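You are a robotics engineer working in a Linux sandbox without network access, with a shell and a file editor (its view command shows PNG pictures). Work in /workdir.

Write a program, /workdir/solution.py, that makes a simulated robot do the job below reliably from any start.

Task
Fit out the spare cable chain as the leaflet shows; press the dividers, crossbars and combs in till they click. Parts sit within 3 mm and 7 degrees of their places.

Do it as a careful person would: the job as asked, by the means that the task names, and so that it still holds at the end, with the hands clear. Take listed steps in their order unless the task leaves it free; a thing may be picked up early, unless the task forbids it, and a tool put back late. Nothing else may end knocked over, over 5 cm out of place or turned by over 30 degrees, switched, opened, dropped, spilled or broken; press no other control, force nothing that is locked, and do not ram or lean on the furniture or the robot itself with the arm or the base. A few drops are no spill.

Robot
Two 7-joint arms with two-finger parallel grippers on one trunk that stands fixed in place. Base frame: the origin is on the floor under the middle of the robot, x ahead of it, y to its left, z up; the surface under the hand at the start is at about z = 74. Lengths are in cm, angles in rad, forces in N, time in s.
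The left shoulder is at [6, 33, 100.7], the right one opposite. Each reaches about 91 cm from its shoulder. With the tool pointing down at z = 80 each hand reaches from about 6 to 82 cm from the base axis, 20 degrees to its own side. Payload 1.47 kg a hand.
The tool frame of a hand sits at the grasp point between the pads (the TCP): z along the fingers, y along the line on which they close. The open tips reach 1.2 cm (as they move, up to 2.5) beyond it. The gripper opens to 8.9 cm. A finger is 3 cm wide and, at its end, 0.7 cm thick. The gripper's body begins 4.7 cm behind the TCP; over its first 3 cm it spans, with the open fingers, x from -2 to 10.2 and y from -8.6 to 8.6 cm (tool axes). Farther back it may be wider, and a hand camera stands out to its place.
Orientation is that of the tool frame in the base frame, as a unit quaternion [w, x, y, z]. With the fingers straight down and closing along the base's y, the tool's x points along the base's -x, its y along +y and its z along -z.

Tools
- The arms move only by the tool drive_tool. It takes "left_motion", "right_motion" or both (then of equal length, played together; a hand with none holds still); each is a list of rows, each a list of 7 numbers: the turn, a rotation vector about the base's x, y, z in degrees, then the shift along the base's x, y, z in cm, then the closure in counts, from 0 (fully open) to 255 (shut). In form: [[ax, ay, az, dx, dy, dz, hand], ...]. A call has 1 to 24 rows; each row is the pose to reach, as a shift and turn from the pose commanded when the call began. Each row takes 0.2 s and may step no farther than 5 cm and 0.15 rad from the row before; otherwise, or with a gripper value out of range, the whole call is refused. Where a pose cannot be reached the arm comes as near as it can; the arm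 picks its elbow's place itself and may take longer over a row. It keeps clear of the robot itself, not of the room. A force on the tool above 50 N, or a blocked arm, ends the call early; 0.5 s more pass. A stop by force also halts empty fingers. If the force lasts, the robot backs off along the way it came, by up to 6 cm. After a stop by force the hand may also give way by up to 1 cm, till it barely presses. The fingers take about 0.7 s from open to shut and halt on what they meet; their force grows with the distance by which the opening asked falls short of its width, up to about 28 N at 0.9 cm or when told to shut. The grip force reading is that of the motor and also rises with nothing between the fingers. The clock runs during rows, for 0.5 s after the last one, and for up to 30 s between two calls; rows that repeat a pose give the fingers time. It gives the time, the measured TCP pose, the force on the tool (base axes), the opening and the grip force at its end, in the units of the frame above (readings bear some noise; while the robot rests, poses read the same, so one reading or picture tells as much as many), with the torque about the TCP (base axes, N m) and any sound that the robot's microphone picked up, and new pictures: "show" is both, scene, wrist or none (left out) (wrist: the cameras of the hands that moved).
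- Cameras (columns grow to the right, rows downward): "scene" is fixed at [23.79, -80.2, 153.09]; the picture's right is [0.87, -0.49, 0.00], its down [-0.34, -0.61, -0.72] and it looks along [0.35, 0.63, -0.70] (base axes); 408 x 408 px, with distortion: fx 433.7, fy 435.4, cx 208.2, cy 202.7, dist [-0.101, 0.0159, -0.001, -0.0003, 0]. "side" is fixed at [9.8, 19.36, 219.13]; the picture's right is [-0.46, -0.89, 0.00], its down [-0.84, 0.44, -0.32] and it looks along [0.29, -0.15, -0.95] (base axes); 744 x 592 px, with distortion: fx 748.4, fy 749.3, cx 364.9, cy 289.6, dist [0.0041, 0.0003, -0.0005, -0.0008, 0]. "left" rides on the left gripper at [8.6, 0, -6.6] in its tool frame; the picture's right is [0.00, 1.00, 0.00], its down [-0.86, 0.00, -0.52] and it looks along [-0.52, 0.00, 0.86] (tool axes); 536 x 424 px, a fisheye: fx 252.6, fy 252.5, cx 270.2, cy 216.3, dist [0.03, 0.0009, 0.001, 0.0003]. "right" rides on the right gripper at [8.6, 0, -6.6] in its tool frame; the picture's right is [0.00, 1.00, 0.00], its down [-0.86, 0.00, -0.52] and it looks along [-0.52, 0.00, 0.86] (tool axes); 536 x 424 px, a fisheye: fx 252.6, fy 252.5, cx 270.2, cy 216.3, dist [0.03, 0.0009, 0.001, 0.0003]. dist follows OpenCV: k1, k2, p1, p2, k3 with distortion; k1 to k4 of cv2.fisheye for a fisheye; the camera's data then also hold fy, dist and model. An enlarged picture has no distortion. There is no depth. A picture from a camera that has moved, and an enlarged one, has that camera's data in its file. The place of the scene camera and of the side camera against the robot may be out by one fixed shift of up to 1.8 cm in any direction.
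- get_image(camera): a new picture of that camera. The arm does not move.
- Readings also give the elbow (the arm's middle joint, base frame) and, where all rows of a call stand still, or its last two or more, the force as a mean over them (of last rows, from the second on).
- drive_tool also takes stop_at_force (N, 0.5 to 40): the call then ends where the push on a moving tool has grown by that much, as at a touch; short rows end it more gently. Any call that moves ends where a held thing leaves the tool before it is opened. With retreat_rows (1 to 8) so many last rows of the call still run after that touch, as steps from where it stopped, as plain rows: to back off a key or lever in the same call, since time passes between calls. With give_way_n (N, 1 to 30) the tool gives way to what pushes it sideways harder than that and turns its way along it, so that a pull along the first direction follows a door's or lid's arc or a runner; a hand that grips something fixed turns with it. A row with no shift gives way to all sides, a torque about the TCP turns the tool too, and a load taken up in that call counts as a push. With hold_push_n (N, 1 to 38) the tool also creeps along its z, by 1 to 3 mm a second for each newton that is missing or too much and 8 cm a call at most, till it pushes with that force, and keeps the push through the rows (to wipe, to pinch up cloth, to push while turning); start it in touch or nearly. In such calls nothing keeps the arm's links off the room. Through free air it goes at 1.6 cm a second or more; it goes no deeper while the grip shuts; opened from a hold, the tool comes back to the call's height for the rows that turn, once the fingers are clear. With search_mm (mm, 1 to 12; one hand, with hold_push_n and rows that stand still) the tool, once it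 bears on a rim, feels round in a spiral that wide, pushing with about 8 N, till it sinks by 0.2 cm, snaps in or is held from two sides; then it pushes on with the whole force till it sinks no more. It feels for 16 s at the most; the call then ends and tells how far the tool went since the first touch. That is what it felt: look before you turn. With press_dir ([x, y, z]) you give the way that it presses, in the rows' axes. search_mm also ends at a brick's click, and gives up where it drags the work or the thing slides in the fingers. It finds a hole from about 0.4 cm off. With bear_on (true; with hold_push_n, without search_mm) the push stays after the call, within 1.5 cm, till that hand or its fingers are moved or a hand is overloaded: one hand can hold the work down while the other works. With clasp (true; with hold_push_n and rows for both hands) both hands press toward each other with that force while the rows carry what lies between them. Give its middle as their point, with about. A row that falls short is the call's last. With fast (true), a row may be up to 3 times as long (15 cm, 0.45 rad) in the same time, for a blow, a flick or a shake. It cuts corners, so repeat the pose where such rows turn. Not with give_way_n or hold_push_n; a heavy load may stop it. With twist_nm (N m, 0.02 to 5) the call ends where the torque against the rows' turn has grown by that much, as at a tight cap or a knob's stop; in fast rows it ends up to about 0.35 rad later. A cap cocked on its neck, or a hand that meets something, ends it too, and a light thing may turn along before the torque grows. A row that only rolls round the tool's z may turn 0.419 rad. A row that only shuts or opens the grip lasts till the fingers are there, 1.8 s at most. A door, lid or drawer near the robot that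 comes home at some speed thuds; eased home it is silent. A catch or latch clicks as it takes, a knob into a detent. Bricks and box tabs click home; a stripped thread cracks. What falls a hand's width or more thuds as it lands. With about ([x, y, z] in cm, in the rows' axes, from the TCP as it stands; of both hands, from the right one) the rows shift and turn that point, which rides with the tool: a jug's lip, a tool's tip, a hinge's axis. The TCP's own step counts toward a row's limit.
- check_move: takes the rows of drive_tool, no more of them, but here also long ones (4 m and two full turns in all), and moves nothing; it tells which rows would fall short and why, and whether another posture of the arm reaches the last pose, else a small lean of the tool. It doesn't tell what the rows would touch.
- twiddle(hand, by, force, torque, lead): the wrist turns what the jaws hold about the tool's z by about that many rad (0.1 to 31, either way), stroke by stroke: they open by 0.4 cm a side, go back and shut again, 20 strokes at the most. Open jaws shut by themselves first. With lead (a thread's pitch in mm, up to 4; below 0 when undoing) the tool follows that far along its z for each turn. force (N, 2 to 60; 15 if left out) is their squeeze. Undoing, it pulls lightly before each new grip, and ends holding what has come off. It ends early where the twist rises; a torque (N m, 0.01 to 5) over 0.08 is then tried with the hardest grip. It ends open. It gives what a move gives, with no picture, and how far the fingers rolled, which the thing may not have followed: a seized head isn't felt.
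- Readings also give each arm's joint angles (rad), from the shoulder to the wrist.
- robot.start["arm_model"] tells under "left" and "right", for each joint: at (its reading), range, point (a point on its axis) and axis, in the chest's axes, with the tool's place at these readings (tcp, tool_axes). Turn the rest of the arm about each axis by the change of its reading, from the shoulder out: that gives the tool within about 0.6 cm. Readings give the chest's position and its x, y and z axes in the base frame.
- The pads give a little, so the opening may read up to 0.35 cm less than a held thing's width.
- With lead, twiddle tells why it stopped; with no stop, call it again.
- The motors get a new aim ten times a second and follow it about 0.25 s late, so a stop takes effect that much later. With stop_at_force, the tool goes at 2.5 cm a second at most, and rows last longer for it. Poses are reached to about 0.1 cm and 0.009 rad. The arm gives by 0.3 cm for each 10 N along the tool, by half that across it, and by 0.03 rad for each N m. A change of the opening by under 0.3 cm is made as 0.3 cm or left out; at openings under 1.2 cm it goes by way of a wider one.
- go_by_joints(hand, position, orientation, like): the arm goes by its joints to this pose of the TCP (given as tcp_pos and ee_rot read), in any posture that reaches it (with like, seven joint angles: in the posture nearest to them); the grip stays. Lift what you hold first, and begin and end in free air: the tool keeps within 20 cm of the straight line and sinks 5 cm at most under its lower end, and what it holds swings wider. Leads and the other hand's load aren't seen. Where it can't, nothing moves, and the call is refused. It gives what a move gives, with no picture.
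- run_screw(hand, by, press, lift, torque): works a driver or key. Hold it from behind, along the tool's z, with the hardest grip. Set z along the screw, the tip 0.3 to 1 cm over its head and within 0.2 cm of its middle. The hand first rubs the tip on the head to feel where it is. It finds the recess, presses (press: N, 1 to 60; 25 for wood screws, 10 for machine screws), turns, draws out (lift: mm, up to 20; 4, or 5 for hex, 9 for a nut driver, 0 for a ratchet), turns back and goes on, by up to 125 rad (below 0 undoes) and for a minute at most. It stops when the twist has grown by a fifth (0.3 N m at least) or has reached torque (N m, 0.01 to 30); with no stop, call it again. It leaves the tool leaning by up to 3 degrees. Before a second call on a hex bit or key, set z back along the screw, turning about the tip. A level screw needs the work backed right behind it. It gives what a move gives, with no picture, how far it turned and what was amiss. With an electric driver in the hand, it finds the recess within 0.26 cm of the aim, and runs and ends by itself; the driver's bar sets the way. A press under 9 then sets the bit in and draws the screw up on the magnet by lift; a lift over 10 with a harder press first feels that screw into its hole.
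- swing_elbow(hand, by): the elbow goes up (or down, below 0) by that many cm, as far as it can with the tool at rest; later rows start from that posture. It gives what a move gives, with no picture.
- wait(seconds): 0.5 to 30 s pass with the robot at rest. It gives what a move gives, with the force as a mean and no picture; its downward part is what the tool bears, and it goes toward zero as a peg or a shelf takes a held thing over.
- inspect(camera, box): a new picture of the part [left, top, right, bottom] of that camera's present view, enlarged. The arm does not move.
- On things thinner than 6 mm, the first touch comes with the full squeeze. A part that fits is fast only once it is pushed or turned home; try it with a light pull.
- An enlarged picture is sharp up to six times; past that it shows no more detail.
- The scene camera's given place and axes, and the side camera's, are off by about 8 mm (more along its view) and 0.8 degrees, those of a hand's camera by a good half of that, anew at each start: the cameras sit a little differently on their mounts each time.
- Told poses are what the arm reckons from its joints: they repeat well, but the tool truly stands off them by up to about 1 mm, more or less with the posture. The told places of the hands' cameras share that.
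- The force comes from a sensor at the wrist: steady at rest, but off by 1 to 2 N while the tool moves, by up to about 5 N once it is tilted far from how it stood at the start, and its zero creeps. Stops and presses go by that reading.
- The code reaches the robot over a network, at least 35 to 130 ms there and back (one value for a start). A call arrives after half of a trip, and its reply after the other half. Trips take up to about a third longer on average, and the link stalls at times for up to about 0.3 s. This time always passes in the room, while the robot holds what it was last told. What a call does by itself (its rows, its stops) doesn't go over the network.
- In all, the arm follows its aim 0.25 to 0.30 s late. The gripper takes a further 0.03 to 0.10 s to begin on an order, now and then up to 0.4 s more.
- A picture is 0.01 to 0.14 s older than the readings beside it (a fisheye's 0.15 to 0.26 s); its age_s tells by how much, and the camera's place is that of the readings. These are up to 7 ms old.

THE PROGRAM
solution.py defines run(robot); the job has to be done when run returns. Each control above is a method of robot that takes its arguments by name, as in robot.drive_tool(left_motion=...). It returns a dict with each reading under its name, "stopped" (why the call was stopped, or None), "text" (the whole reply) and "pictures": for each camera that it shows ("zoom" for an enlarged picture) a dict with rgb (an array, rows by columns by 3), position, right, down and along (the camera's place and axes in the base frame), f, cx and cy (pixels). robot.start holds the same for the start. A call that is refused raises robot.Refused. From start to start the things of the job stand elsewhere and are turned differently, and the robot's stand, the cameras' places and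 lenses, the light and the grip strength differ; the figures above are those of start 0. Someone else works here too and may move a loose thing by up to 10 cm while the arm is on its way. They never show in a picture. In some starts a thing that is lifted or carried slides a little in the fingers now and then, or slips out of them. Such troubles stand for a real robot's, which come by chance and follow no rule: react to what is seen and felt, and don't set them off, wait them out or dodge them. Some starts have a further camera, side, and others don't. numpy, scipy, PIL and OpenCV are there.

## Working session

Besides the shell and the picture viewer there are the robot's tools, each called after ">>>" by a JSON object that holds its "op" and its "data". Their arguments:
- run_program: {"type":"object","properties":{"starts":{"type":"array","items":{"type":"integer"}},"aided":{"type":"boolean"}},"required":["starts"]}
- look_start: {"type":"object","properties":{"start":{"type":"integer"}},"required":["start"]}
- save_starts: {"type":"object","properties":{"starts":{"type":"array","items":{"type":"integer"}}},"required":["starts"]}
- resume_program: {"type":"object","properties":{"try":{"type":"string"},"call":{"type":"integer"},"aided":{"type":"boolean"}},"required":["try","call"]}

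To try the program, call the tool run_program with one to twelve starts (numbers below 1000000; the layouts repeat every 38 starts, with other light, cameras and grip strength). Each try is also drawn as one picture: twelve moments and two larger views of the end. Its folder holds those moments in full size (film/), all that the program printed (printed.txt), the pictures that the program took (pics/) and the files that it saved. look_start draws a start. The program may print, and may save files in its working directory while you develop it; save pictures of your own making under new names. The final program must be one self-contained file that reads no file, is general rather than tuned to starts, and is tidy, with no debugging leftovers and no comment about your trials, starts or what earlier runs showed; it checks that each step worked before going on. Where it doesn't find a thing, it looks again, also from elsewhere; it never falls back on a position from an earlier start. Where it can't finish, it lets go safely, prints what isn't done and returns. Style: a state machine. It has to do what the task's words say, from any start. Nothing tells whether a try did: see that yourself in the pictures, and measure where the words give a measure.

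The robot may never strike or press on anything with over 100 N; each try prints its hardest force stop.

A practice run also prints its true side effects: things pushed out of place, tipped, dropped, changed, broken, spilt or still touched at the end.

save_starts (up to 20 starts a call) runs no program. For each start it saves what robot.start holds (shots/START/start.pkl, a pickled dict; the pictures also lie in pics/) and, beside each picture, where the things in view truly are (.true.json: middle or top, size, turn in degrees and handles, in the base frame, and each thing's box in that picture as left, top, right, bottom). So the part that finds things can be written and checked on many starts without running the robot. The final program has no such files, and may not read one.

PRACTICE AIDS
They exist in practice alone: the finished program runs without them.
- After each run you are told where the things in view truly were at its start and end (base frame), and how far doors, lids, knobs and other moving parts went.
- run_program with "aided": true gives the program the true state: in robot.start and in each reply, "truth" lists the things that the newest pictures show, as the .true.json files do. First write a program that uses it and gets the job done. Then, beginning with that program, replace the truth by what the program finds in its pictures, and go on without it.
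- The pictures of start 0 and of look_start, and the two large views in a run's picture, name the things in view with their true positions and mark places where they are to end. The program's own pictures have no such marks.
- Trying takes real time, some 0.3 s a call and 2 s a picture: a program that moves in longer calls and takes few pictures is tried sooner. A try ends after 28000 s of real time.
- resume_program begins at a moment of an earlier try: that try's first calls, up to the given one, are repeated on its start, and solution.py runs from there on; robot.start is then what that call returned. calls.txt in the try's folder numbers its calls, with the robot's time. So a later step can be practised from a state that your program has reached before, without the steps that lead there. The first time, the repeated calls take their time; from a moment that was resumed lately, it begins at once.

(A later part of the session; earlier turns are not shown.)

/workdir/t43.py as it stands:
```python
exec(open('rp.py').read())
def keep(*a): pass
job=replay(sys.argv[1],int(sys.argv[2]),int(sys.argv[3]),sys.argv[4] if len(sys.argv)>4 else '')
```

```bash
cd /workdir && cat src/h_job.py
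```

```text
# ---------------------------------------------------------------------------
# The job, as a state machine: each state is a method that returns the next one.
# ---------------------------------------------------------------------------
ORDER = (DIVIDERS, SHELVES, CROSSBARS, COMBS)
ENTRY = {DIVIDERS: 0.65, SHELVES: 1.8, CROSSBARS: 0.7, COMBS: 0.65}     # height over its seat at which a part enters
# Places (x, y to the arm's own side) and forward leans of the camera for a survey, and shifts for further ones.
SPOTS = np.array([(60, 42, 12), (76, 42, 22), (76, 14, 22), (60, 14, 12), (43, 14, 9), (43, 42, 9)], float)
SPOT_SHIFTS = np.array([(0, 0, 0), (-6, -13, 0), (-3, 9, 8)], float)
BERTH = (3.0, 7.0)  # how far a swinging hand and its load keep above things, and away from the leaflet
PRESSES = (8, 14, 19, 24, 28, 32, 36)   # N
TRIALS = ((0.13, 0), (-0.13, 0), (0, 0.2), (0, -0.2), (0.26, 0), (-0.26, 0))    # shifts for a shelf that does not enter
PATIENCE = 20       # setbacks in a row before the job is given up


class Job:
    def __init__(self, robot):
        self.link = Link(robot)
        self.arms = [Arm(self.link, hand) for hand in HANDS]
        self.world = World()
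        self.state = self.calibrate
        self.thing = self.arm = self.plan = self.seat = None
        self.surveys = self.fresh_surveys = self.setbacks = self.clicks = self.pops = 0

    def run(self):
        while self.state:
            try:
                self.state = self.state()
            except Setback as setback:
                print(f"{self.state.__name__}: {setback}")
                self.setbacks += 1
                if self.thing:
                    self.thing.setbacks += 1
                self.state = self.recover if self.setbacks < PATIENCE + 6 else None
            self.heed_pops()
        for kind in ORDER:
            if self.open_seats(kind):
                print(f"Not done: {len(self.open_seats(kind))} x {kind.name}")
        if self.loosened() > 0:
            print(f"Not done: {self.loosened()} of the fitted parts came loose and could not be pressed in again")

    # -- what is to be done ---------------------------------------------------
    def open_seats(self, kind):
        taken = [thing.seat for thing in self.world.of(kind) if thing.seat is not None]
        return [seat for seat in SEATS[kind] if all(gap(seat, other)[0] > 1 for other in taken)]

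    def due(self):
        """The kind of part whose turn it is."""
        return next((kind for kind in ORDER if self.open_seats(kind)), None)

    def loosened(self):
        """How many of the fitted parts are no longer fast, going by the clicks and pops."""
        fitted = sum(thing.seat is not None and thing.kind is not SHELVES for thing in self.world.things)
        return fitted - self.link.clicks + self.link.pops

    def heed_pops(self):
        """A pop tells that one of the clicked parts near the hand has come loose."""
        if self.link.pops > self.pops:
            self.pops, self.clicks = self.link.pops, self.link.clicks
            for thing in self.world.things:
                if thing.seat is not None and thing.kind is not SHELVES:
                    thing.shaken |= bool(np.linalg.norm((thing.T - self.arm.T)[:2, 3]) < thing.shape.radius + 3)

    def planner(self, thing=None):
        thing = thing or self.thing
        ready = thing.kind is self.due() and not set(self.world.strays()) - {thing}
        return Planner(self.world, self.arms, thing, self.open_seats(thing.kind) if ready else [])

    # -- getting about --------------------------------------------------------
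    def other(self, arm):
        return self.arms[self.arms.index(arm) - 1]

    def rise(self, arm):
        if arm.aim[2, 3] < SAFE - 1.5:
            arm.glide(above(arm, arm.aim))

    def swing(self, arm, goal, q):
        """Go to the goal by the joints; by way of another posture if that keeps farther off things."""
        joints, relief = arm.joints, self.world.relief(arm.load)
        body = np.vstack([fingers(round(arm.opening, 1)).corners, PALM.skin(2.5)]
                         + ([apply(arm.hold, arm.load.shape.skin(1.0))] if arm.load else []))

        def clear(postures, share):
            """Whether the path keeps that share of the berth, or gains it soon where its ends lack it."""
            path = np.vstack([np.linspace(a, b, 40) for a, b in zip(postures, postures[1:])])
            points = apply(joints.forward(path)[0], body)
            room = np.minimum(relief.clearance(points, 1.5).min(1) / BERTH[0], self.world.leeway(points) / BERTH[1])
            gone = np.r_[0, np.cumsum(np.linalg.norm(np.diff(points, axis=0), axis=2).mean(1))]
            ends = np.minimum(room[0] + 0.04 * gone, room[-1] + 0.04 * (gone[-1] - gone)) - 0.1
            return (room > share * np.minimum(ends, 1)).all()

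        between = arm.q + RANDOM.uniform(0.1, 0.9, (900, 1)) * (q - arm.q)
        vias = np.clip(RANDOM.normal(between, RANDOM.uniform(0.1, 0.5, (900, 1))), joints.low + 0.2, joints.high - 0.2)
        stops = joints.forward(vias)[0]
        costs = sum(gap(T, stops)[0] + 10 * np.linalg.norm(vias - angles, axis=1)
                    for T, angles in ((arm.T, arm.q), (goal, q)))
        usable = (stops[:, 2, 3] > SAFE + 3) & (stops[:, 0, 3] > 32) & (joints.stretch(stops) < joints.SPAN - 1)
        ways = [[(goal, q)]] + [[(stops[k], vias[k]), (goal, q)] for k in np.argsort(costs) if usable[k]]
        refusals = 0
        for share, way in itertools.product((1.0, 0.7, 0.5), ways):
            if refusals < 5 and clear([arm.q] + [angles for _, angles in way], share):
                try:
                    for T, angles in way:
                        arm.swing(T, angles)
                    return
                except Refusal:
                    refusals += 1
        raise Setback(f"the {arm.hand} arm finds no free way")

    def travel(self, arm, goal, q=None, alone=True):
        """Take the arm to a pose at a safe height, with the other one out of its way."""
        if alone:
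            self.park(self.other(arm))
        self.rise(arm)
        if q is None:
            (q,), (strain,) = arm.joints.postures(goal[None, None])
            if not np.isfinite(strain):
                raise Setback(f"the {arm.hand} arm cannot reach its goal")
        self.swing(arm, goal, q)

    def park(self, arm):
        if gap(arm.aim, arm.home)[0] > 1:
            self.travel(arm, arm.home, alone=False)

    def visit(self, arm, spot):
        x, y, lean = spot
        turned = HALF_TURN @ turn(Y, lean) @ DOWN
        self.travel(arm, shift(np.array([x, y * arm.side, TABLE + 39]) - apply(turned, MOUNT[:3, 3])) @ turned)

    # -- states: looking ------------------------------------------------------
    def calibrate(self):
        for arm in self.arms[::-1]:
            for spot in SPOTS[[5, 0, 4, 1]]:
                if arm.trust < 0.76:
                    self.visit(arm, spot)
                    arm.calibrate()
        return self.survey

    def survey(self):
        views = []
        for arm in self.arms:
            own = []
            for spot in SPOTS + SPOT_SHIFTS[self.surveys % len(SPOT_SHIFTS)]:
                self.visit(arm, spot)
                own += [arm.picture(box_) for box_ in ((85, 15, 315, 245), (225, 15, 455, 245))]
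            arm.white = table_colour([view.rgb for view in own])
            views += [View(view.rgb, view.f, view.centre, view.T, view.blockers, arm.white) for view in own]
        self.surveys += 1
        self.fresh_surveys += 1
        self.world.update(views)
        return self.choose

    def choose(self):
        """Settle on the next part: one that has come loose or lies in the chain, else the handiest that is due."""
        world, kind = self.world, self.due()
        shaken = [thing for thing in world.things if thing.shaken and thing.seat is not None and self.loosened() > 0]
        self.thing = next((thing for thing in shaken if self.planner(thing).pushing()), None)
        if self.setbacks >= PATIENCE:
            return self.finish
        if self.thing:
            return self.revisit
        if kind is None:
            return self.finish
        wanted = world.strays() or [thing for thing in world.of(kind) if thing.seat is None]
        if self.fresh_surveys < (0 if not world.missing() else 2 if wanted else 4):
            return self.survey
        if not wanted:
            return self.finish
        self.thing = min(wanted, key=lambda thing: 2 * thing.setbacks + 6 * bool(world.burdens(thing))
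                         + world.crowding(thing) - thing.place[2])
        return self.locate

    def look_at(self, radii):
        """Close views of the part from two sides; one pair for each radius."""
        thing, planner = self.thing, self.planner()
        points = apply(thing.T, thing.shape.skin(thing.shape.radius / 3))
        lookouts = [(arm, found) for arm in self.arms for found in [planner.lookout(arm, thing.place, points)] if found]
        if not lookouts:
            raise Setback(f"no view of the {thing.kind.name}")
        arm, (poses, q, _) = min(lookouts, key=lambda entry: entry[1][2] - 0.01 * entry[0].side * thing.place[1])
        self.arm = arm
        self.travel(arm, poses[0], q)
        for radius in radii:
            views = []
            for T in poses:
                arm.glide(T)
                views.append(arm.zoom(thing.place, thing.shape.radius + radius))
            yield views
            poses = poses[::-1]

    def locate(self):
        if self.setbacks >= PATIENCE:
            return self.finish
        expected = self.thing.place
        for views in self.look_at((5, 13)):
            if self.world.relocate(self.thing, views):
                if np.linalg.norm(self.thing.place - expected) < 2.5:
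                    return self.decide
                self.setbacks += 0.25
                return self.locate
        self.world.things.remove(self.thing)
        self.world.vanished.append(self.thing)
        self.world.update(views)
        self.fresh_surveys = 1
        raise Setback(f"the {self.thing.kind.name} is not where it was")

    def decide(self):
        """Plan how to get hold of the part, or first shift it or take off what lies over it."""
        thing, planner = self.thing, self.planner()
        if self.clicked() and apart(thing.shape, thing.T, self.world.chain @ self.seat) < 0.6:
            return self.check
        for burden in self.world.burdens(thing):
            if burden.setbacks <= thing.setbacks:
                self.thing = burden
                self.setbacks += 0.25
                return self.locate
        pick = planner.pick()
        cost = pick.cost - 4 * (not planner.seats) if pick else np.inf
        nudge = planner.nudge(cost) if cost > 10 else None
        cover = self.world.cover(thing)
        if cover and cost > 10 and min(cost, nudge.cost if nudge else cost) + 2 * self.setbacks > 22:
            cover.seat, cover.clipped, self.thing = None, True, cover
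            return self.locate
        if nudge and nudge.cost + 7 < cost + thing.setbacks:
            self.plan = nudge
            return self.nudge
        if pick is None:
            raise Setback(f"no way to get at the {thing.kind.name}")
        self.plan = pick
        return self.pick

    def approach(self, arm, tool, q, opening):
        """Stop short of a tool pose at the part, and look whether it is still as it was. Gives the
        pose, corrected by what the arm's own camera sees."""
        thing, self.arm = self.thing, arm
        self.travel(arm, above(arm, back(tool, HOVER)), q)
        arm.jaws(opening)
        arm.glide(back(tool, HOVER))
        view = arm.zoom(thing.place, thing.shape.radius + 2.5)
        fit = self.world.verify(thing, thing.T, view, [0.17, 0.17, 0.04])
        if fit is None:
            return tool
        if fit.score < 0.45 or apart(thing.shape, fit.T, thing.T) > 0.7:
            raise Setback(f"the {thing.kind.name} does not lie as it did")
        return fit.T @ inverse(thing.T) @ tool

    # -- states: getting hold of a part ---------------------------------------
    def pick(self):
        thing, plan = self.thing, self.plan
        arm = plan.arm
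        thing.misses.append(thing.T @ plan.grasp)
        tool = self.approach(arm, thing.T @ plan.grasp, plan.q, plan.opening)
        arm.glide(back(tool, 3.0))
        if arm.move(tool, 0.3, stop_at_force=5) and gap(arm.T, tool)[0] > 0.25:
            raise Setback(f"the fingers met something on their way to the {thing.kind.name}")
        if plan.pinch.rate(plan.grasp[None])[0][0] < 0.45:
            arm.touch_down(back(tool, -0.3), plan.pinch.dip(plan.opening) - 0.05)
        arm.grip(thing, plan.pinch, inverse(arm.T) @ tool @ inverse(plan.grasp))
        if arm.move(raised(arm.aim, 4), 0.5, stop_at_force=35 if thing.clipped else 12):
            raise Setback(f"the {thing.kind.name} is caught or has slipped")
        self.rise(arm)
        thing.misses, thing.jams, thing.clipped = [], [], False
        return self.measure

    def nudge(self):
        """Slide the part to an open place with the shut finger tips."""
        thing, plan = self.thing, self.plan
        arm = plan.arm
        thing.misses.append(plan.first)
        tool = self.approach(arm, plan.first, plan.q, 0)
        arm.glide(back(tool, 3.0))
        if arm.move(back(tool, 0.25 + 0.25 * plan.drag), 0.3, stop_at_force=4):
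            raise Setback(f"the fingers met something near the {thing.kind.name}")
        arm.touch_down(back(tool, -0.2 - 0.3 * plan.drag), 0.04 * (not plan.drag))
        start, way = arm.T, (plan.last - plan.first)[:3, 3]
        length = np.linalg.norm(way)
        if plan.drag:
            arm.drag(plan.last @ inverse(plan.first) @ start)
        else:
            arm.move(shift(way + 0.3 * unit(way)) @ arm.aim, 0.4 if length > 3 else 0.2, stop_at_force=6)
        share = (arm.T - start)[:3, 3] @ way / length ** 2
        if share < 0.7:
            thing.jams.append(way)
        thing.T = blend(thing.T, plan.end, share)
        arm.move(shift(-0.3 * (not plan.drag) * unit(way)) @ back(arm.T, 0.1))
        arm.glide(back(arm.aim, 4))
        self.setbacks += 0.5
        return self.locate

    def measure(self):
        """See how the part sits in the hand, and choose what to do with it."""
        arm, planner = self.arm, self.planner()
        arm.measure()
        grasp = inverse(arm.hold)
        bite, _, cost = arm.pinch.rate(grasp[None])
        cost = setting_cost(self.thing.kind, arm.pinch, grasp[None], bite, cost, 1.5)
        costs, seats = planner.settings(arm, arm.pinch, grasp[None], cost, -0.15)
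        if np.isfinite(costs[0]):
            self.seat = seats[0]
            return self.carry
        self.plan = planner.passing(arm, arm.pinch, grasp) if planner.seats else None
        return self.hand_over if self.plan else self.lay

    def hand_over(self):
        _, pinch, taking, (part, q_giver, q_taker) = self.plan
        thing, giver, taker = self.thing, self.arm, self.other(self.arm)
        giving = part @ inverse(giver.hold)
        self.travel(giver, giving, q_giver)
        giver.measure()
        part = giver.T @ giver.hold
        taker.jaws(pinch.width + 1.0)
        self.travel(taker, shift(0, 8 * taker.side, 0) @ back(part @ taking, 7), q_taker, alone=False)
        taker.glide(back(part @ taking, 5))
        view = taker.zoom(part[:3, 3], thing.shape.radius + 1.5).reduced(1, gripper(giver.T, giver.opening))
        fit = fit_edges(thing.shape, best_shift(thing.shape, part, [view], [0.12] * 3, 0.06), [view],
                        (0.15, 0.12, 0.08, 0.06, 0.05), belief(part, [0.02] * 3 + [0.08] * 3))
        if fit.score > 0.45:
            part = fit.T
        taker.glide(back(part @ taking, 3))
        if taker.move(part @ taking, 0.3, stop_at_force=5):
            taker.glide(back(taker.aim, 6))
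            raise Setback("the hands met")
        try:
            taker.grip(thing, pinch, inverse(taking))
        except Setback:
            taker.glide(back(taker.aim, 6))
            raise
        self.arm = taker
        giver.release(1.0)
        giver.glide(back(giver.aim, 6))
        giver.glide(shift(0, 8 * giver.side, 0) @ giver.aim)
        self.park(giver)
        return self.measure

    def leave(self, arm):
        """Open the jaws, and take the part to lie on whatever is under them."""
        thing = arm.load
        thing.T = self.world.relief(thing).settled(thing.shape, (arm.T @ arm.hold)[None])[0]
        arm.release(1.0)

    def lay(self):
        """Lay the part down at an open place that both arms reach."""
        arm = self.arm
        found = self.planner().laying(arm, inverse(arm.hold))
        if not found:
            raise Setback(f"no place to lay the {self.thing.kind.name} down")
        part, q = found
        tool = part @ inverse(arm.hold)
        self.travel(arm, above(arm, tool), q)
        arm.glide(raised(tool, 1.2))
        arm.move(raised(tool, -0.1), 0.15, stop_at_force=4)
        self.leave(arm)
        arm.glide(back(arm.aim, 4))
        self.setbacks += 0.5
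        self.thing.lays += 1
        return self.locate if self.planner().seats else self.choose

    # -- states: putting it in ------------------------------------------------
    def seated(self):
        """The tool's pose with the held part at its seat."""
        return self.world.chain @ self.seat @ inverse(self.arm.hold)

    def carry(self):
        arm = self.arm
        tool = self.seated()
        over = above(arm, tool)
        self.travel(arm, over, arm.joints.postures(np.array([[over, tool]]))[0][0])
        return self.align

    def align(self):
        """Over the seat, see the chain and the part with the same camera."""
        arm, world = self.arm, self.world
        for height in (7.0, 2.5):
            arm.glide(raised(self.seated(), ENTRY[self.thing.kind] + height))
            place = (world.chain @ self.seat)[:3, 3]
            world.refit_chain([arm.zoom(place, 9)], place, self.thing)
            if height > 5:
                arm.measure()
        return self.insert

    def proud(self):
        """How high the held part is over its seat."""
        return (self.arm.T @ self.arm.hold - self.world.chain @ self.seat)[2, 3]

    def clicked(self):
        return self.link.clicks > self.clicks

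    def feel(self):
        """Feel for the place with the held part. Tells whether it sank in or is held from two sides."""
        touch = self.proud()
        held = self.arm.move(self.arm.aim, hold_push_n=8, search_mm=5, press_dir=[0, 0, -1])
        self.arm.relax()
        return self.proud() < (0.6 if held or self.proud() < touch - 0.24 else 0.4)

    def sink(self):
        """Let the held part, which touches its place, slide in; feel for the place if it does not."""
        for force in (8, 9, 10):
            if self.proud() < 0.3 or self.clicked() or self.arm.bear(force):
                break
        return self.proud() < 0.3 or self.clicked() or self.feel()

    def insert(self):
        """Lower the part into its place. A shelf, which could lever the dividers out, is not pressed: if
        it comes down on them it is lifted and tried a little to one side."""
        arm, shelf = self.arm, self.thing.kind is SHELVES
        self.clicks = self.link.clicks
        for x, y in ((0, 0), *TRIALS[:shelf * len(TRIALS)]):
            goal = shift(x, y, 0) @ self.seated()
            arm.glide(raised(goal, ENTRY[self.thing.kind] + 0.4))
            arm.move(raised(goal, -0.2), 0.12, stop_at_force=5)
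            if self.proud() < 0.4 or (not shelf and self.sink()) or self.clicked():
                return self.let_go if shelf else self.press
            arm.glide(raised(arm.aim, ENTRY[self.thing.kind] + 0.4 - self.proud()))
        raise Setback(f"the {self.thing.kind.name} does not go in")

    def force_home(self):
        """Press straight down, harder and harder, till there is a click or the tool slips."""
        arm, start = self.arm, self.arm.T
        for force in PRESSES:
            if self.clicked() or gap(start, arm.T)[0] > 0.6 or arm.bear(force):
                break
        arm.move(arm.T)
        arm.relax()

    def press(self):
        """Press the held part home. If it does not give at all, it may stand on the rim after all."""
        touch = self.proud()
        self.force_home()
        if not self.clicked() and self.proud() > touch - 0.3:
            self.feel()
            self.force_home()
        return self.let_go

    def let_go(self):
        arm = self.arm
        self.thing.T = self.world.chain @ self.seat
        arm.release(0.6)
        arm.glide(back(arm.aim, 2.5), 1.0)
        arm.glide(raised(arm.aim, 5))
        return self.check

    def in_place(self, views):
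        thing = self.thing
        fits = filter(None, (self.world.verify(thing, thing.T, view, [0.1, 0.1, 0.08]) for view in views))
        return any(fit.score > 0.55 and apart(thing.shape, fit.T, thing.T) < 0.45 for fit in fits)

    def check(self):
        """See that the part sits in its place, and that it has clicked."""
        arm, thing = self.arm, self.thing
        if not self.in_place([arm.zoom(thing.place, thing.shape.radius + 1.5)]):
            views = next(self.look_at((4,)))
            self.world.refit_chain(views, thing.place, thing)
            thing.T = self.world.chain @ self.seat
            if not self.in_place(views):
                raise Setback(f"the {thing.kind.name} is not in its place")
        if thing.kind is not SHELVES and not self.clicked():
            return self.push
        thing.seat, thing.shaken, self.setbacks, self.clicks = self.seat, False, 0, self.link.clicks
        return self.choose

    def revisit(self):
        """Go back to a fitted part that may have come loose."""
        thing = self.thing
        self.seat, thing.seat = thing.seat, None
        self.clicks = self.link.clicks
        if not self.in_place(next(self.look_at((4,)))):
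            thing.shaken = False
            raise Setback(f"the {thing.kind.name} has left its place")
        return self.push

    def push(self):
        """Press a part that stands in its place home with the shut finger tips."""
        thing, shaken = self.thing, self.thing.shaken
        thing.shaken = False
        found = self.planner().pushing()
        if not found:
            raise Setback(f"no way to press the {thing.kind.name}")
        self.arm, tool, q = found
        tool = self.approach(self.arm, tool, q, 0)
        self.arm.glide(raised(tool, 3))
        self.arm.glide(raised(tool, 0.8))
        if self.arm.move(raised(tool, -0.3), 0.12, stop_at_force=5) and (self.arm.T - tool)[2, 3] < 0.5:
            self.force_home()
        self.arm.glide(raised(self.arm.aim, 7.5))
        if shaken:
            self.clicks = -1    # one that was fast all along takes the push without a sound
        if not self.clicked():
            raise Setback(f"the {thing.kind.name} does not click")
        return self.check

    # -- states: after a setback, and at the end ------------------------------
    def recover(self):
        """Draw back, and go on from whatever is the case."""
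        lost = False
        for arm in self.arms:
            arm.aim = arm.T
            if arm.load:
                arm.jaws(0)
                lost = arm.opening < 0.15
                if lost:
                    self.leave(arm)
            if arm.aim[2, 3] < SAFE - 1.5:
                arm.glide(raised(arm.aim, 2) if arm.load else back(arm.aim, 3), 1.0)
                self.rise(arm)
        self.arm = next((arm for arm in self.arms if arm.load), self.arm)
        if self.arm and self.arm.load:
            if self.setbacks >= PATIENCE + 2 or self.thing.setbacks % 5 == 0:
                return self.put_down
            return self.measure if self.thing.setbacks % 5 < 3 and self.setbacks < PATIENCE else self.lay
        if self.setbacks % 5 >= 4 and not lost:
            return self.survey
        return self.locate if self.thing in self.world.things and (lost or self.thing.setbacks % 2) else self.choose

    def put_down(self):
        """Lower whatever the hand holds straight down till it rests, and let go."""
        arm = self.arm
        arm.move(raised(arm.aim, TABLE - arm.aim[2, 3]), 0.4, stop_at_force=4)
        self.leave(arm)
        arm.glide(raised(arm.aim, 4))
        return self.locate

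    def finish(self):
        for arm in self.arms:
            self.park(arm)
        return None


def run(robot):
    Job(robot).run()
```

```bash
cd /workdir && timeout 500 python t43.py 48_145 509 520 decide 2>&1 | tail -20; cat hooks.py | head -120
```

```text
== decide crossbar call 509 cpu 0 setbacks 0
    pick left pass pinch0 cost 8.6 gap 1.3 tilt 60 bite 1.13 (0.8s)
== pick crossbar call 509 cpu 1 setbacks 0
#510 669 go_by l 0  [80.92, 51.07, 89.08] F [0.0, 0.1, 0.6] w 2.77 0.1 
diverged at 513: go_by_joints instead of wait
import pickle,time,sys,traceback,io,builtins
np.set_printoptions(precision=2,suppress=True,linewidth=220)
cv2.setNumThreads(1)
LIVE=not globals().get('OFFLINE')
LOG=open('log.txt','w') if LIVE else sys.stdout
TAPE=open('tape.pkl','wb') if LIVE else None
def log(*a): builtins.print(*a,file=LOG,flush=True)
def print(*a): log('!!',*a); LIVE and builtins.print(*a)
_call=Link.call; NCALL=[0]; NPIC=[0]; TRUTH={}
def packr(r):
    r=dict(r); r['pictures']={k:{**p,'rgb':cv2.imencode('.png',p['rgb'],[cv2.IMWRITE_PNG_COMPRESSION,1])[1]} for k,p in (r.get('pictures') or {}).items()}; return r
def call(self,tool,**a):
    try: r=_call(self,tool,**a)
    except Setback as e:
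        log('#-',tool,'REFUSED',e)
        if LIVE: pickle.dump((NCALL[0],tool,str(e)),TAPE); TAPE.flush()
        raise
    NCALL[0]+=1
    if LIVE: pickle.dump((NCALL[0],tool,packr(r)),TAPE); TAPE.flush()
    h=a.get('hand') or a.get('camera') or ('left' if 'left_motion' in a else 'right' if 'right_motion' in a else None)
    extra=[t for t in r['text'].split('\n') if t and not t.startswith(('left','right','chest','time_s','truth','stopped'))]
    R=self.readings
    if tool=='inspect': NPIC[0]+=1; log('#%d'%NCALL[0],'pic',h,a['box'])
    elif h: log('#%d'%NCALL[0],'%.0f'%R['time_s'],tool[:5],h[0],len(a.get(h+'_motion',[])),{k:v for k,v in a.items() if k not in('hand','position','orientation','like','left_motion','right_motion')} or '',R[h+'_tcp_pos'],'F',R[h+'_force'],'w',R[h+'_width'],R[h+'_grip_force'],(r['stopped'] or '')[:200],*extra)
    elif extra: log('#%d'%NCALL[0],tool,*extra)
    return r
Link.call=call
NAMES={'divider':'chain divider','shelf':'chain shelf','crossbar':'chain crossbar','comb':'tie comb','leaflet':'cable chain leaflet'}
def truth_of(kind,p):
    c=[(np.linalg.norm(np.array(u['centre'])-p),i,u) for i,u in enumerate(JOB[0].link.readings.get('truth') or []) if u['name']==NAMES.get(kind.name,kind.name)] if JOB else []
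    if not c: return ''
    u=min(c)[2]; return 'truth-d %s tilt %s'%(np.array(u['centre'])-p,u.get('tilt'))
JOB=[]
def pp(T): return '%s r%s'%(T[:3,3],np.degrees(untwist(T)[:3]).round(1))
def dd(A,B): return 'd%s r%s'%((B-A)[:3,3],np.degrees(untwist(B@inverse(A))[:3]).round(1))
def wrap(cls,name,after):
    f=getattr(cls,name)
    def g(*a,**k):
        t0=time.process_time(); two=bool(after.__kwdefaults__); pre=after(None,*a) if two else None
        r=f(*a,**k); m=after(r,*a,pre=pre) if two else after(r,*a)
        log('   ',name,m,'(%.1fs)'%(time.process_time()-t0)); return r
    g.__name__=name; setattr(cls,name,g)
LASTFIT=[None]; _fe=fit_edges; FITS=[]
def fit_edges(shapes,T,views,*a):
    r=_fe(shapes,T,views,*a); LASTFIT[0]=r; r.views=views; r.shapes=shapes; return r
def keep(name,r):
    if not LIVE and r is not None: FITS.append((NCALL[0],name,r))
def _see(r,self,view,hold,c): keep('see',r); return '%.2f n%d %s hold %s'%(r.score,r.count,dd(hold,r.T),r.T[:3,3])+' '+(truth_of(JOB[0].thing.kind,(JOB[0].arm.T@r.T)[:3,3]) if JOB else '')
wrap(Pinch,'see',_see)
def _ver(r,self,thing,T,*a): keep('verify',r); return r and '%.2f n%d %s %s'%(r.score,r.count,dd(T,r.T),truth_of(thing.kind,r.T[:3,3]))
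wrap(World,'verify',_ver)
def _rel(r,self,thing,*a,pre=None):
    if pre is None: return [thing.T.copy()]
    return '%s %.2f %s at %s tilt %.0f %s'%(r,getattr(thing,'score',0),dd(pre[0],thing.T),thing.place,angle(thing.T[:3,2],Z),truth_of(thing.kind,thing.place))
wrap(World,'relocate',_rel)
def _rc(r,self,views,place,*a,pre=None):
    if pre is None: return [self.chain.copy()]
    keep('chain',LASTFIT[0]); return '%s %.2f n%d moved %s now %s'%(r,LASTFIT[0].score,LASTFIT[0].count,apply(self.chain@inverse(pre[0]),place)-place,pp(self.chain))
wrap(World,'refit_chain',_rc)
wrap(Arm,'calibrate',lambda r,self:'%.2f %s'%(self.trust,untwist(inverse(MOUNT)@self.mount)))
wrap(World,'update',lambda r,self,v:(None if self.chain is None else pp(self.chain),len(self.things),' | '.join('%s %s %.2f'%(t.kind.name[:5],t.place.round(1),getattr(t,'score',0)) for t in self.things if t.seat is None) if len(v)>4 else ''))
wrap(Planner,'pick',lambda p,self:p and '%s %s pinch%d cost %.1f gap %.1f tilt %.0f bite %.2f'%(p.arm.hand,p.sequel,PINCHES[self.kind].index(p.pinch),p.cost,p.opening-p.pinch.width,angle((self.thing.T@p.grasp)[:3,2],-Z),p.pinch.rate(p.grasp[None])[0][0]))
wrap(Planner,'nudge',lambda d,self,*a:d and ('cost %.1f'%d.cost,d.arm.hand,'drag' if d.drag else 'shove',(d.last-d.first)[:2,3].round(1),'tilt %.0f'%angle(d.first[:3,2],-Z),'moves',(d.end-self.thing.T)[:2,3].round(1),'turn %.0f'%gap(d.end,self.thing.T)[1]))
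def _consts():
    C={k:v for k,v in globals().items() if isinstance(v,(Shape,Kind)) or k=='MOUNT'}
    C.update({f'{k.name}{i}':p for k,ps in PINCHES.items() for i,p in enumerate(ps)}); C.update({k.name:k for k in FIXTURES})
    C.update({k:v for k,v in globals().items() if isinstance(v,type) and v.__module__==Job.__module__})
    return C
class _P(pickle.Pickler):
    def persistent_id(s,o): return 'ROBOT' if o is s.robot else s.ids.get(id(o))
    def reducer_override(s,o):
        if isinstance(o,View): return View,(o.rgb,o.f,o.centre,o.T,[],o.white)
        return NotImplemented
class _U(pickle.Unpickler):
    def persistent_load(s,k): return s.robot if k=='ROBOT' else s.C[k]
def save_state(job):
    os.makedirs('st',exist_ok=True); d=dict(job.__dict__); d['state']=job.state.__name__; pics=job.link.readings.pop('pictures',None)
    with open('st/%04d_%s.pkl'%(NCALL[0],d['state']),'wb') as f:
        p=_P(f); p.robot=job.link.robot; p.ids={id(v):k for k,v in _consts().items()}; p.dump((d,NCALL[0],RANDOM.bit_generator.state))
def load_state(path,robot):
    u=_U(open(path,'rb')); u.robot=robot; u.C=_consts(); d,NCALL[0],RANDOM.bit_generator.state=u.load()
    for t in d['world'].things: t.__dict__.setdefault('jams',[]); t.__dict__.setdefault('clipped',False); t.__dict__.setdefault('lays',0)
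    d['world'].__dict__.setdefault('vanished',[]); d['world'].__dict__.setdefault('doubt',.25)
    for a in d['arms']: a.__dict__.setdefault('zero',np.zeros(6)); a.joints.__dict__.setdefault('neighbour',np.array([28,-38*a.side]))
    job=Job.__new__(Job); job.__dict__.update(d); job.state=getattr(job,d['state']); JOB[:]=[job]; return job
def _state(name):
    f=getattr(Job,name)
    def g(self):
        if LIVE: save_state(self)
        log('==',name,self.thing.kind.name if self.thing else '','call',NCALL[0],'cpu %.0f'%time.process_time(),'setbacks',self.setbacks)
        if STOP and STOP(self,name) or (LIVE and NCALL[0]>CAP): log('STOPPED'); return None
        return f(self)
    g.__name__=name; setattr(Job,name,g)
STOP=None; CAP=2400; RESUME=None
def hook_states():
    for n in 'calibrate survey choose locate decide pick nudge revisit put_down measure hand_over lay carry align insert press let_go push check recover review finish clear'.split():
        if hasattr(Job,n): _state(n)
def run(robot):
    hook_states()
    job=load_state(RESUME,robot) if RESUME else Job(robot); JOB[:]=[job]
    try: job.run()
    except Exception: log(traceback.format_exc()); raise
    finally: log('END cpu %.0f calls %d pics %d clicks %d'%(time.process_time(),NCALL[0],NPIC[0],job.link.clicks))
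```

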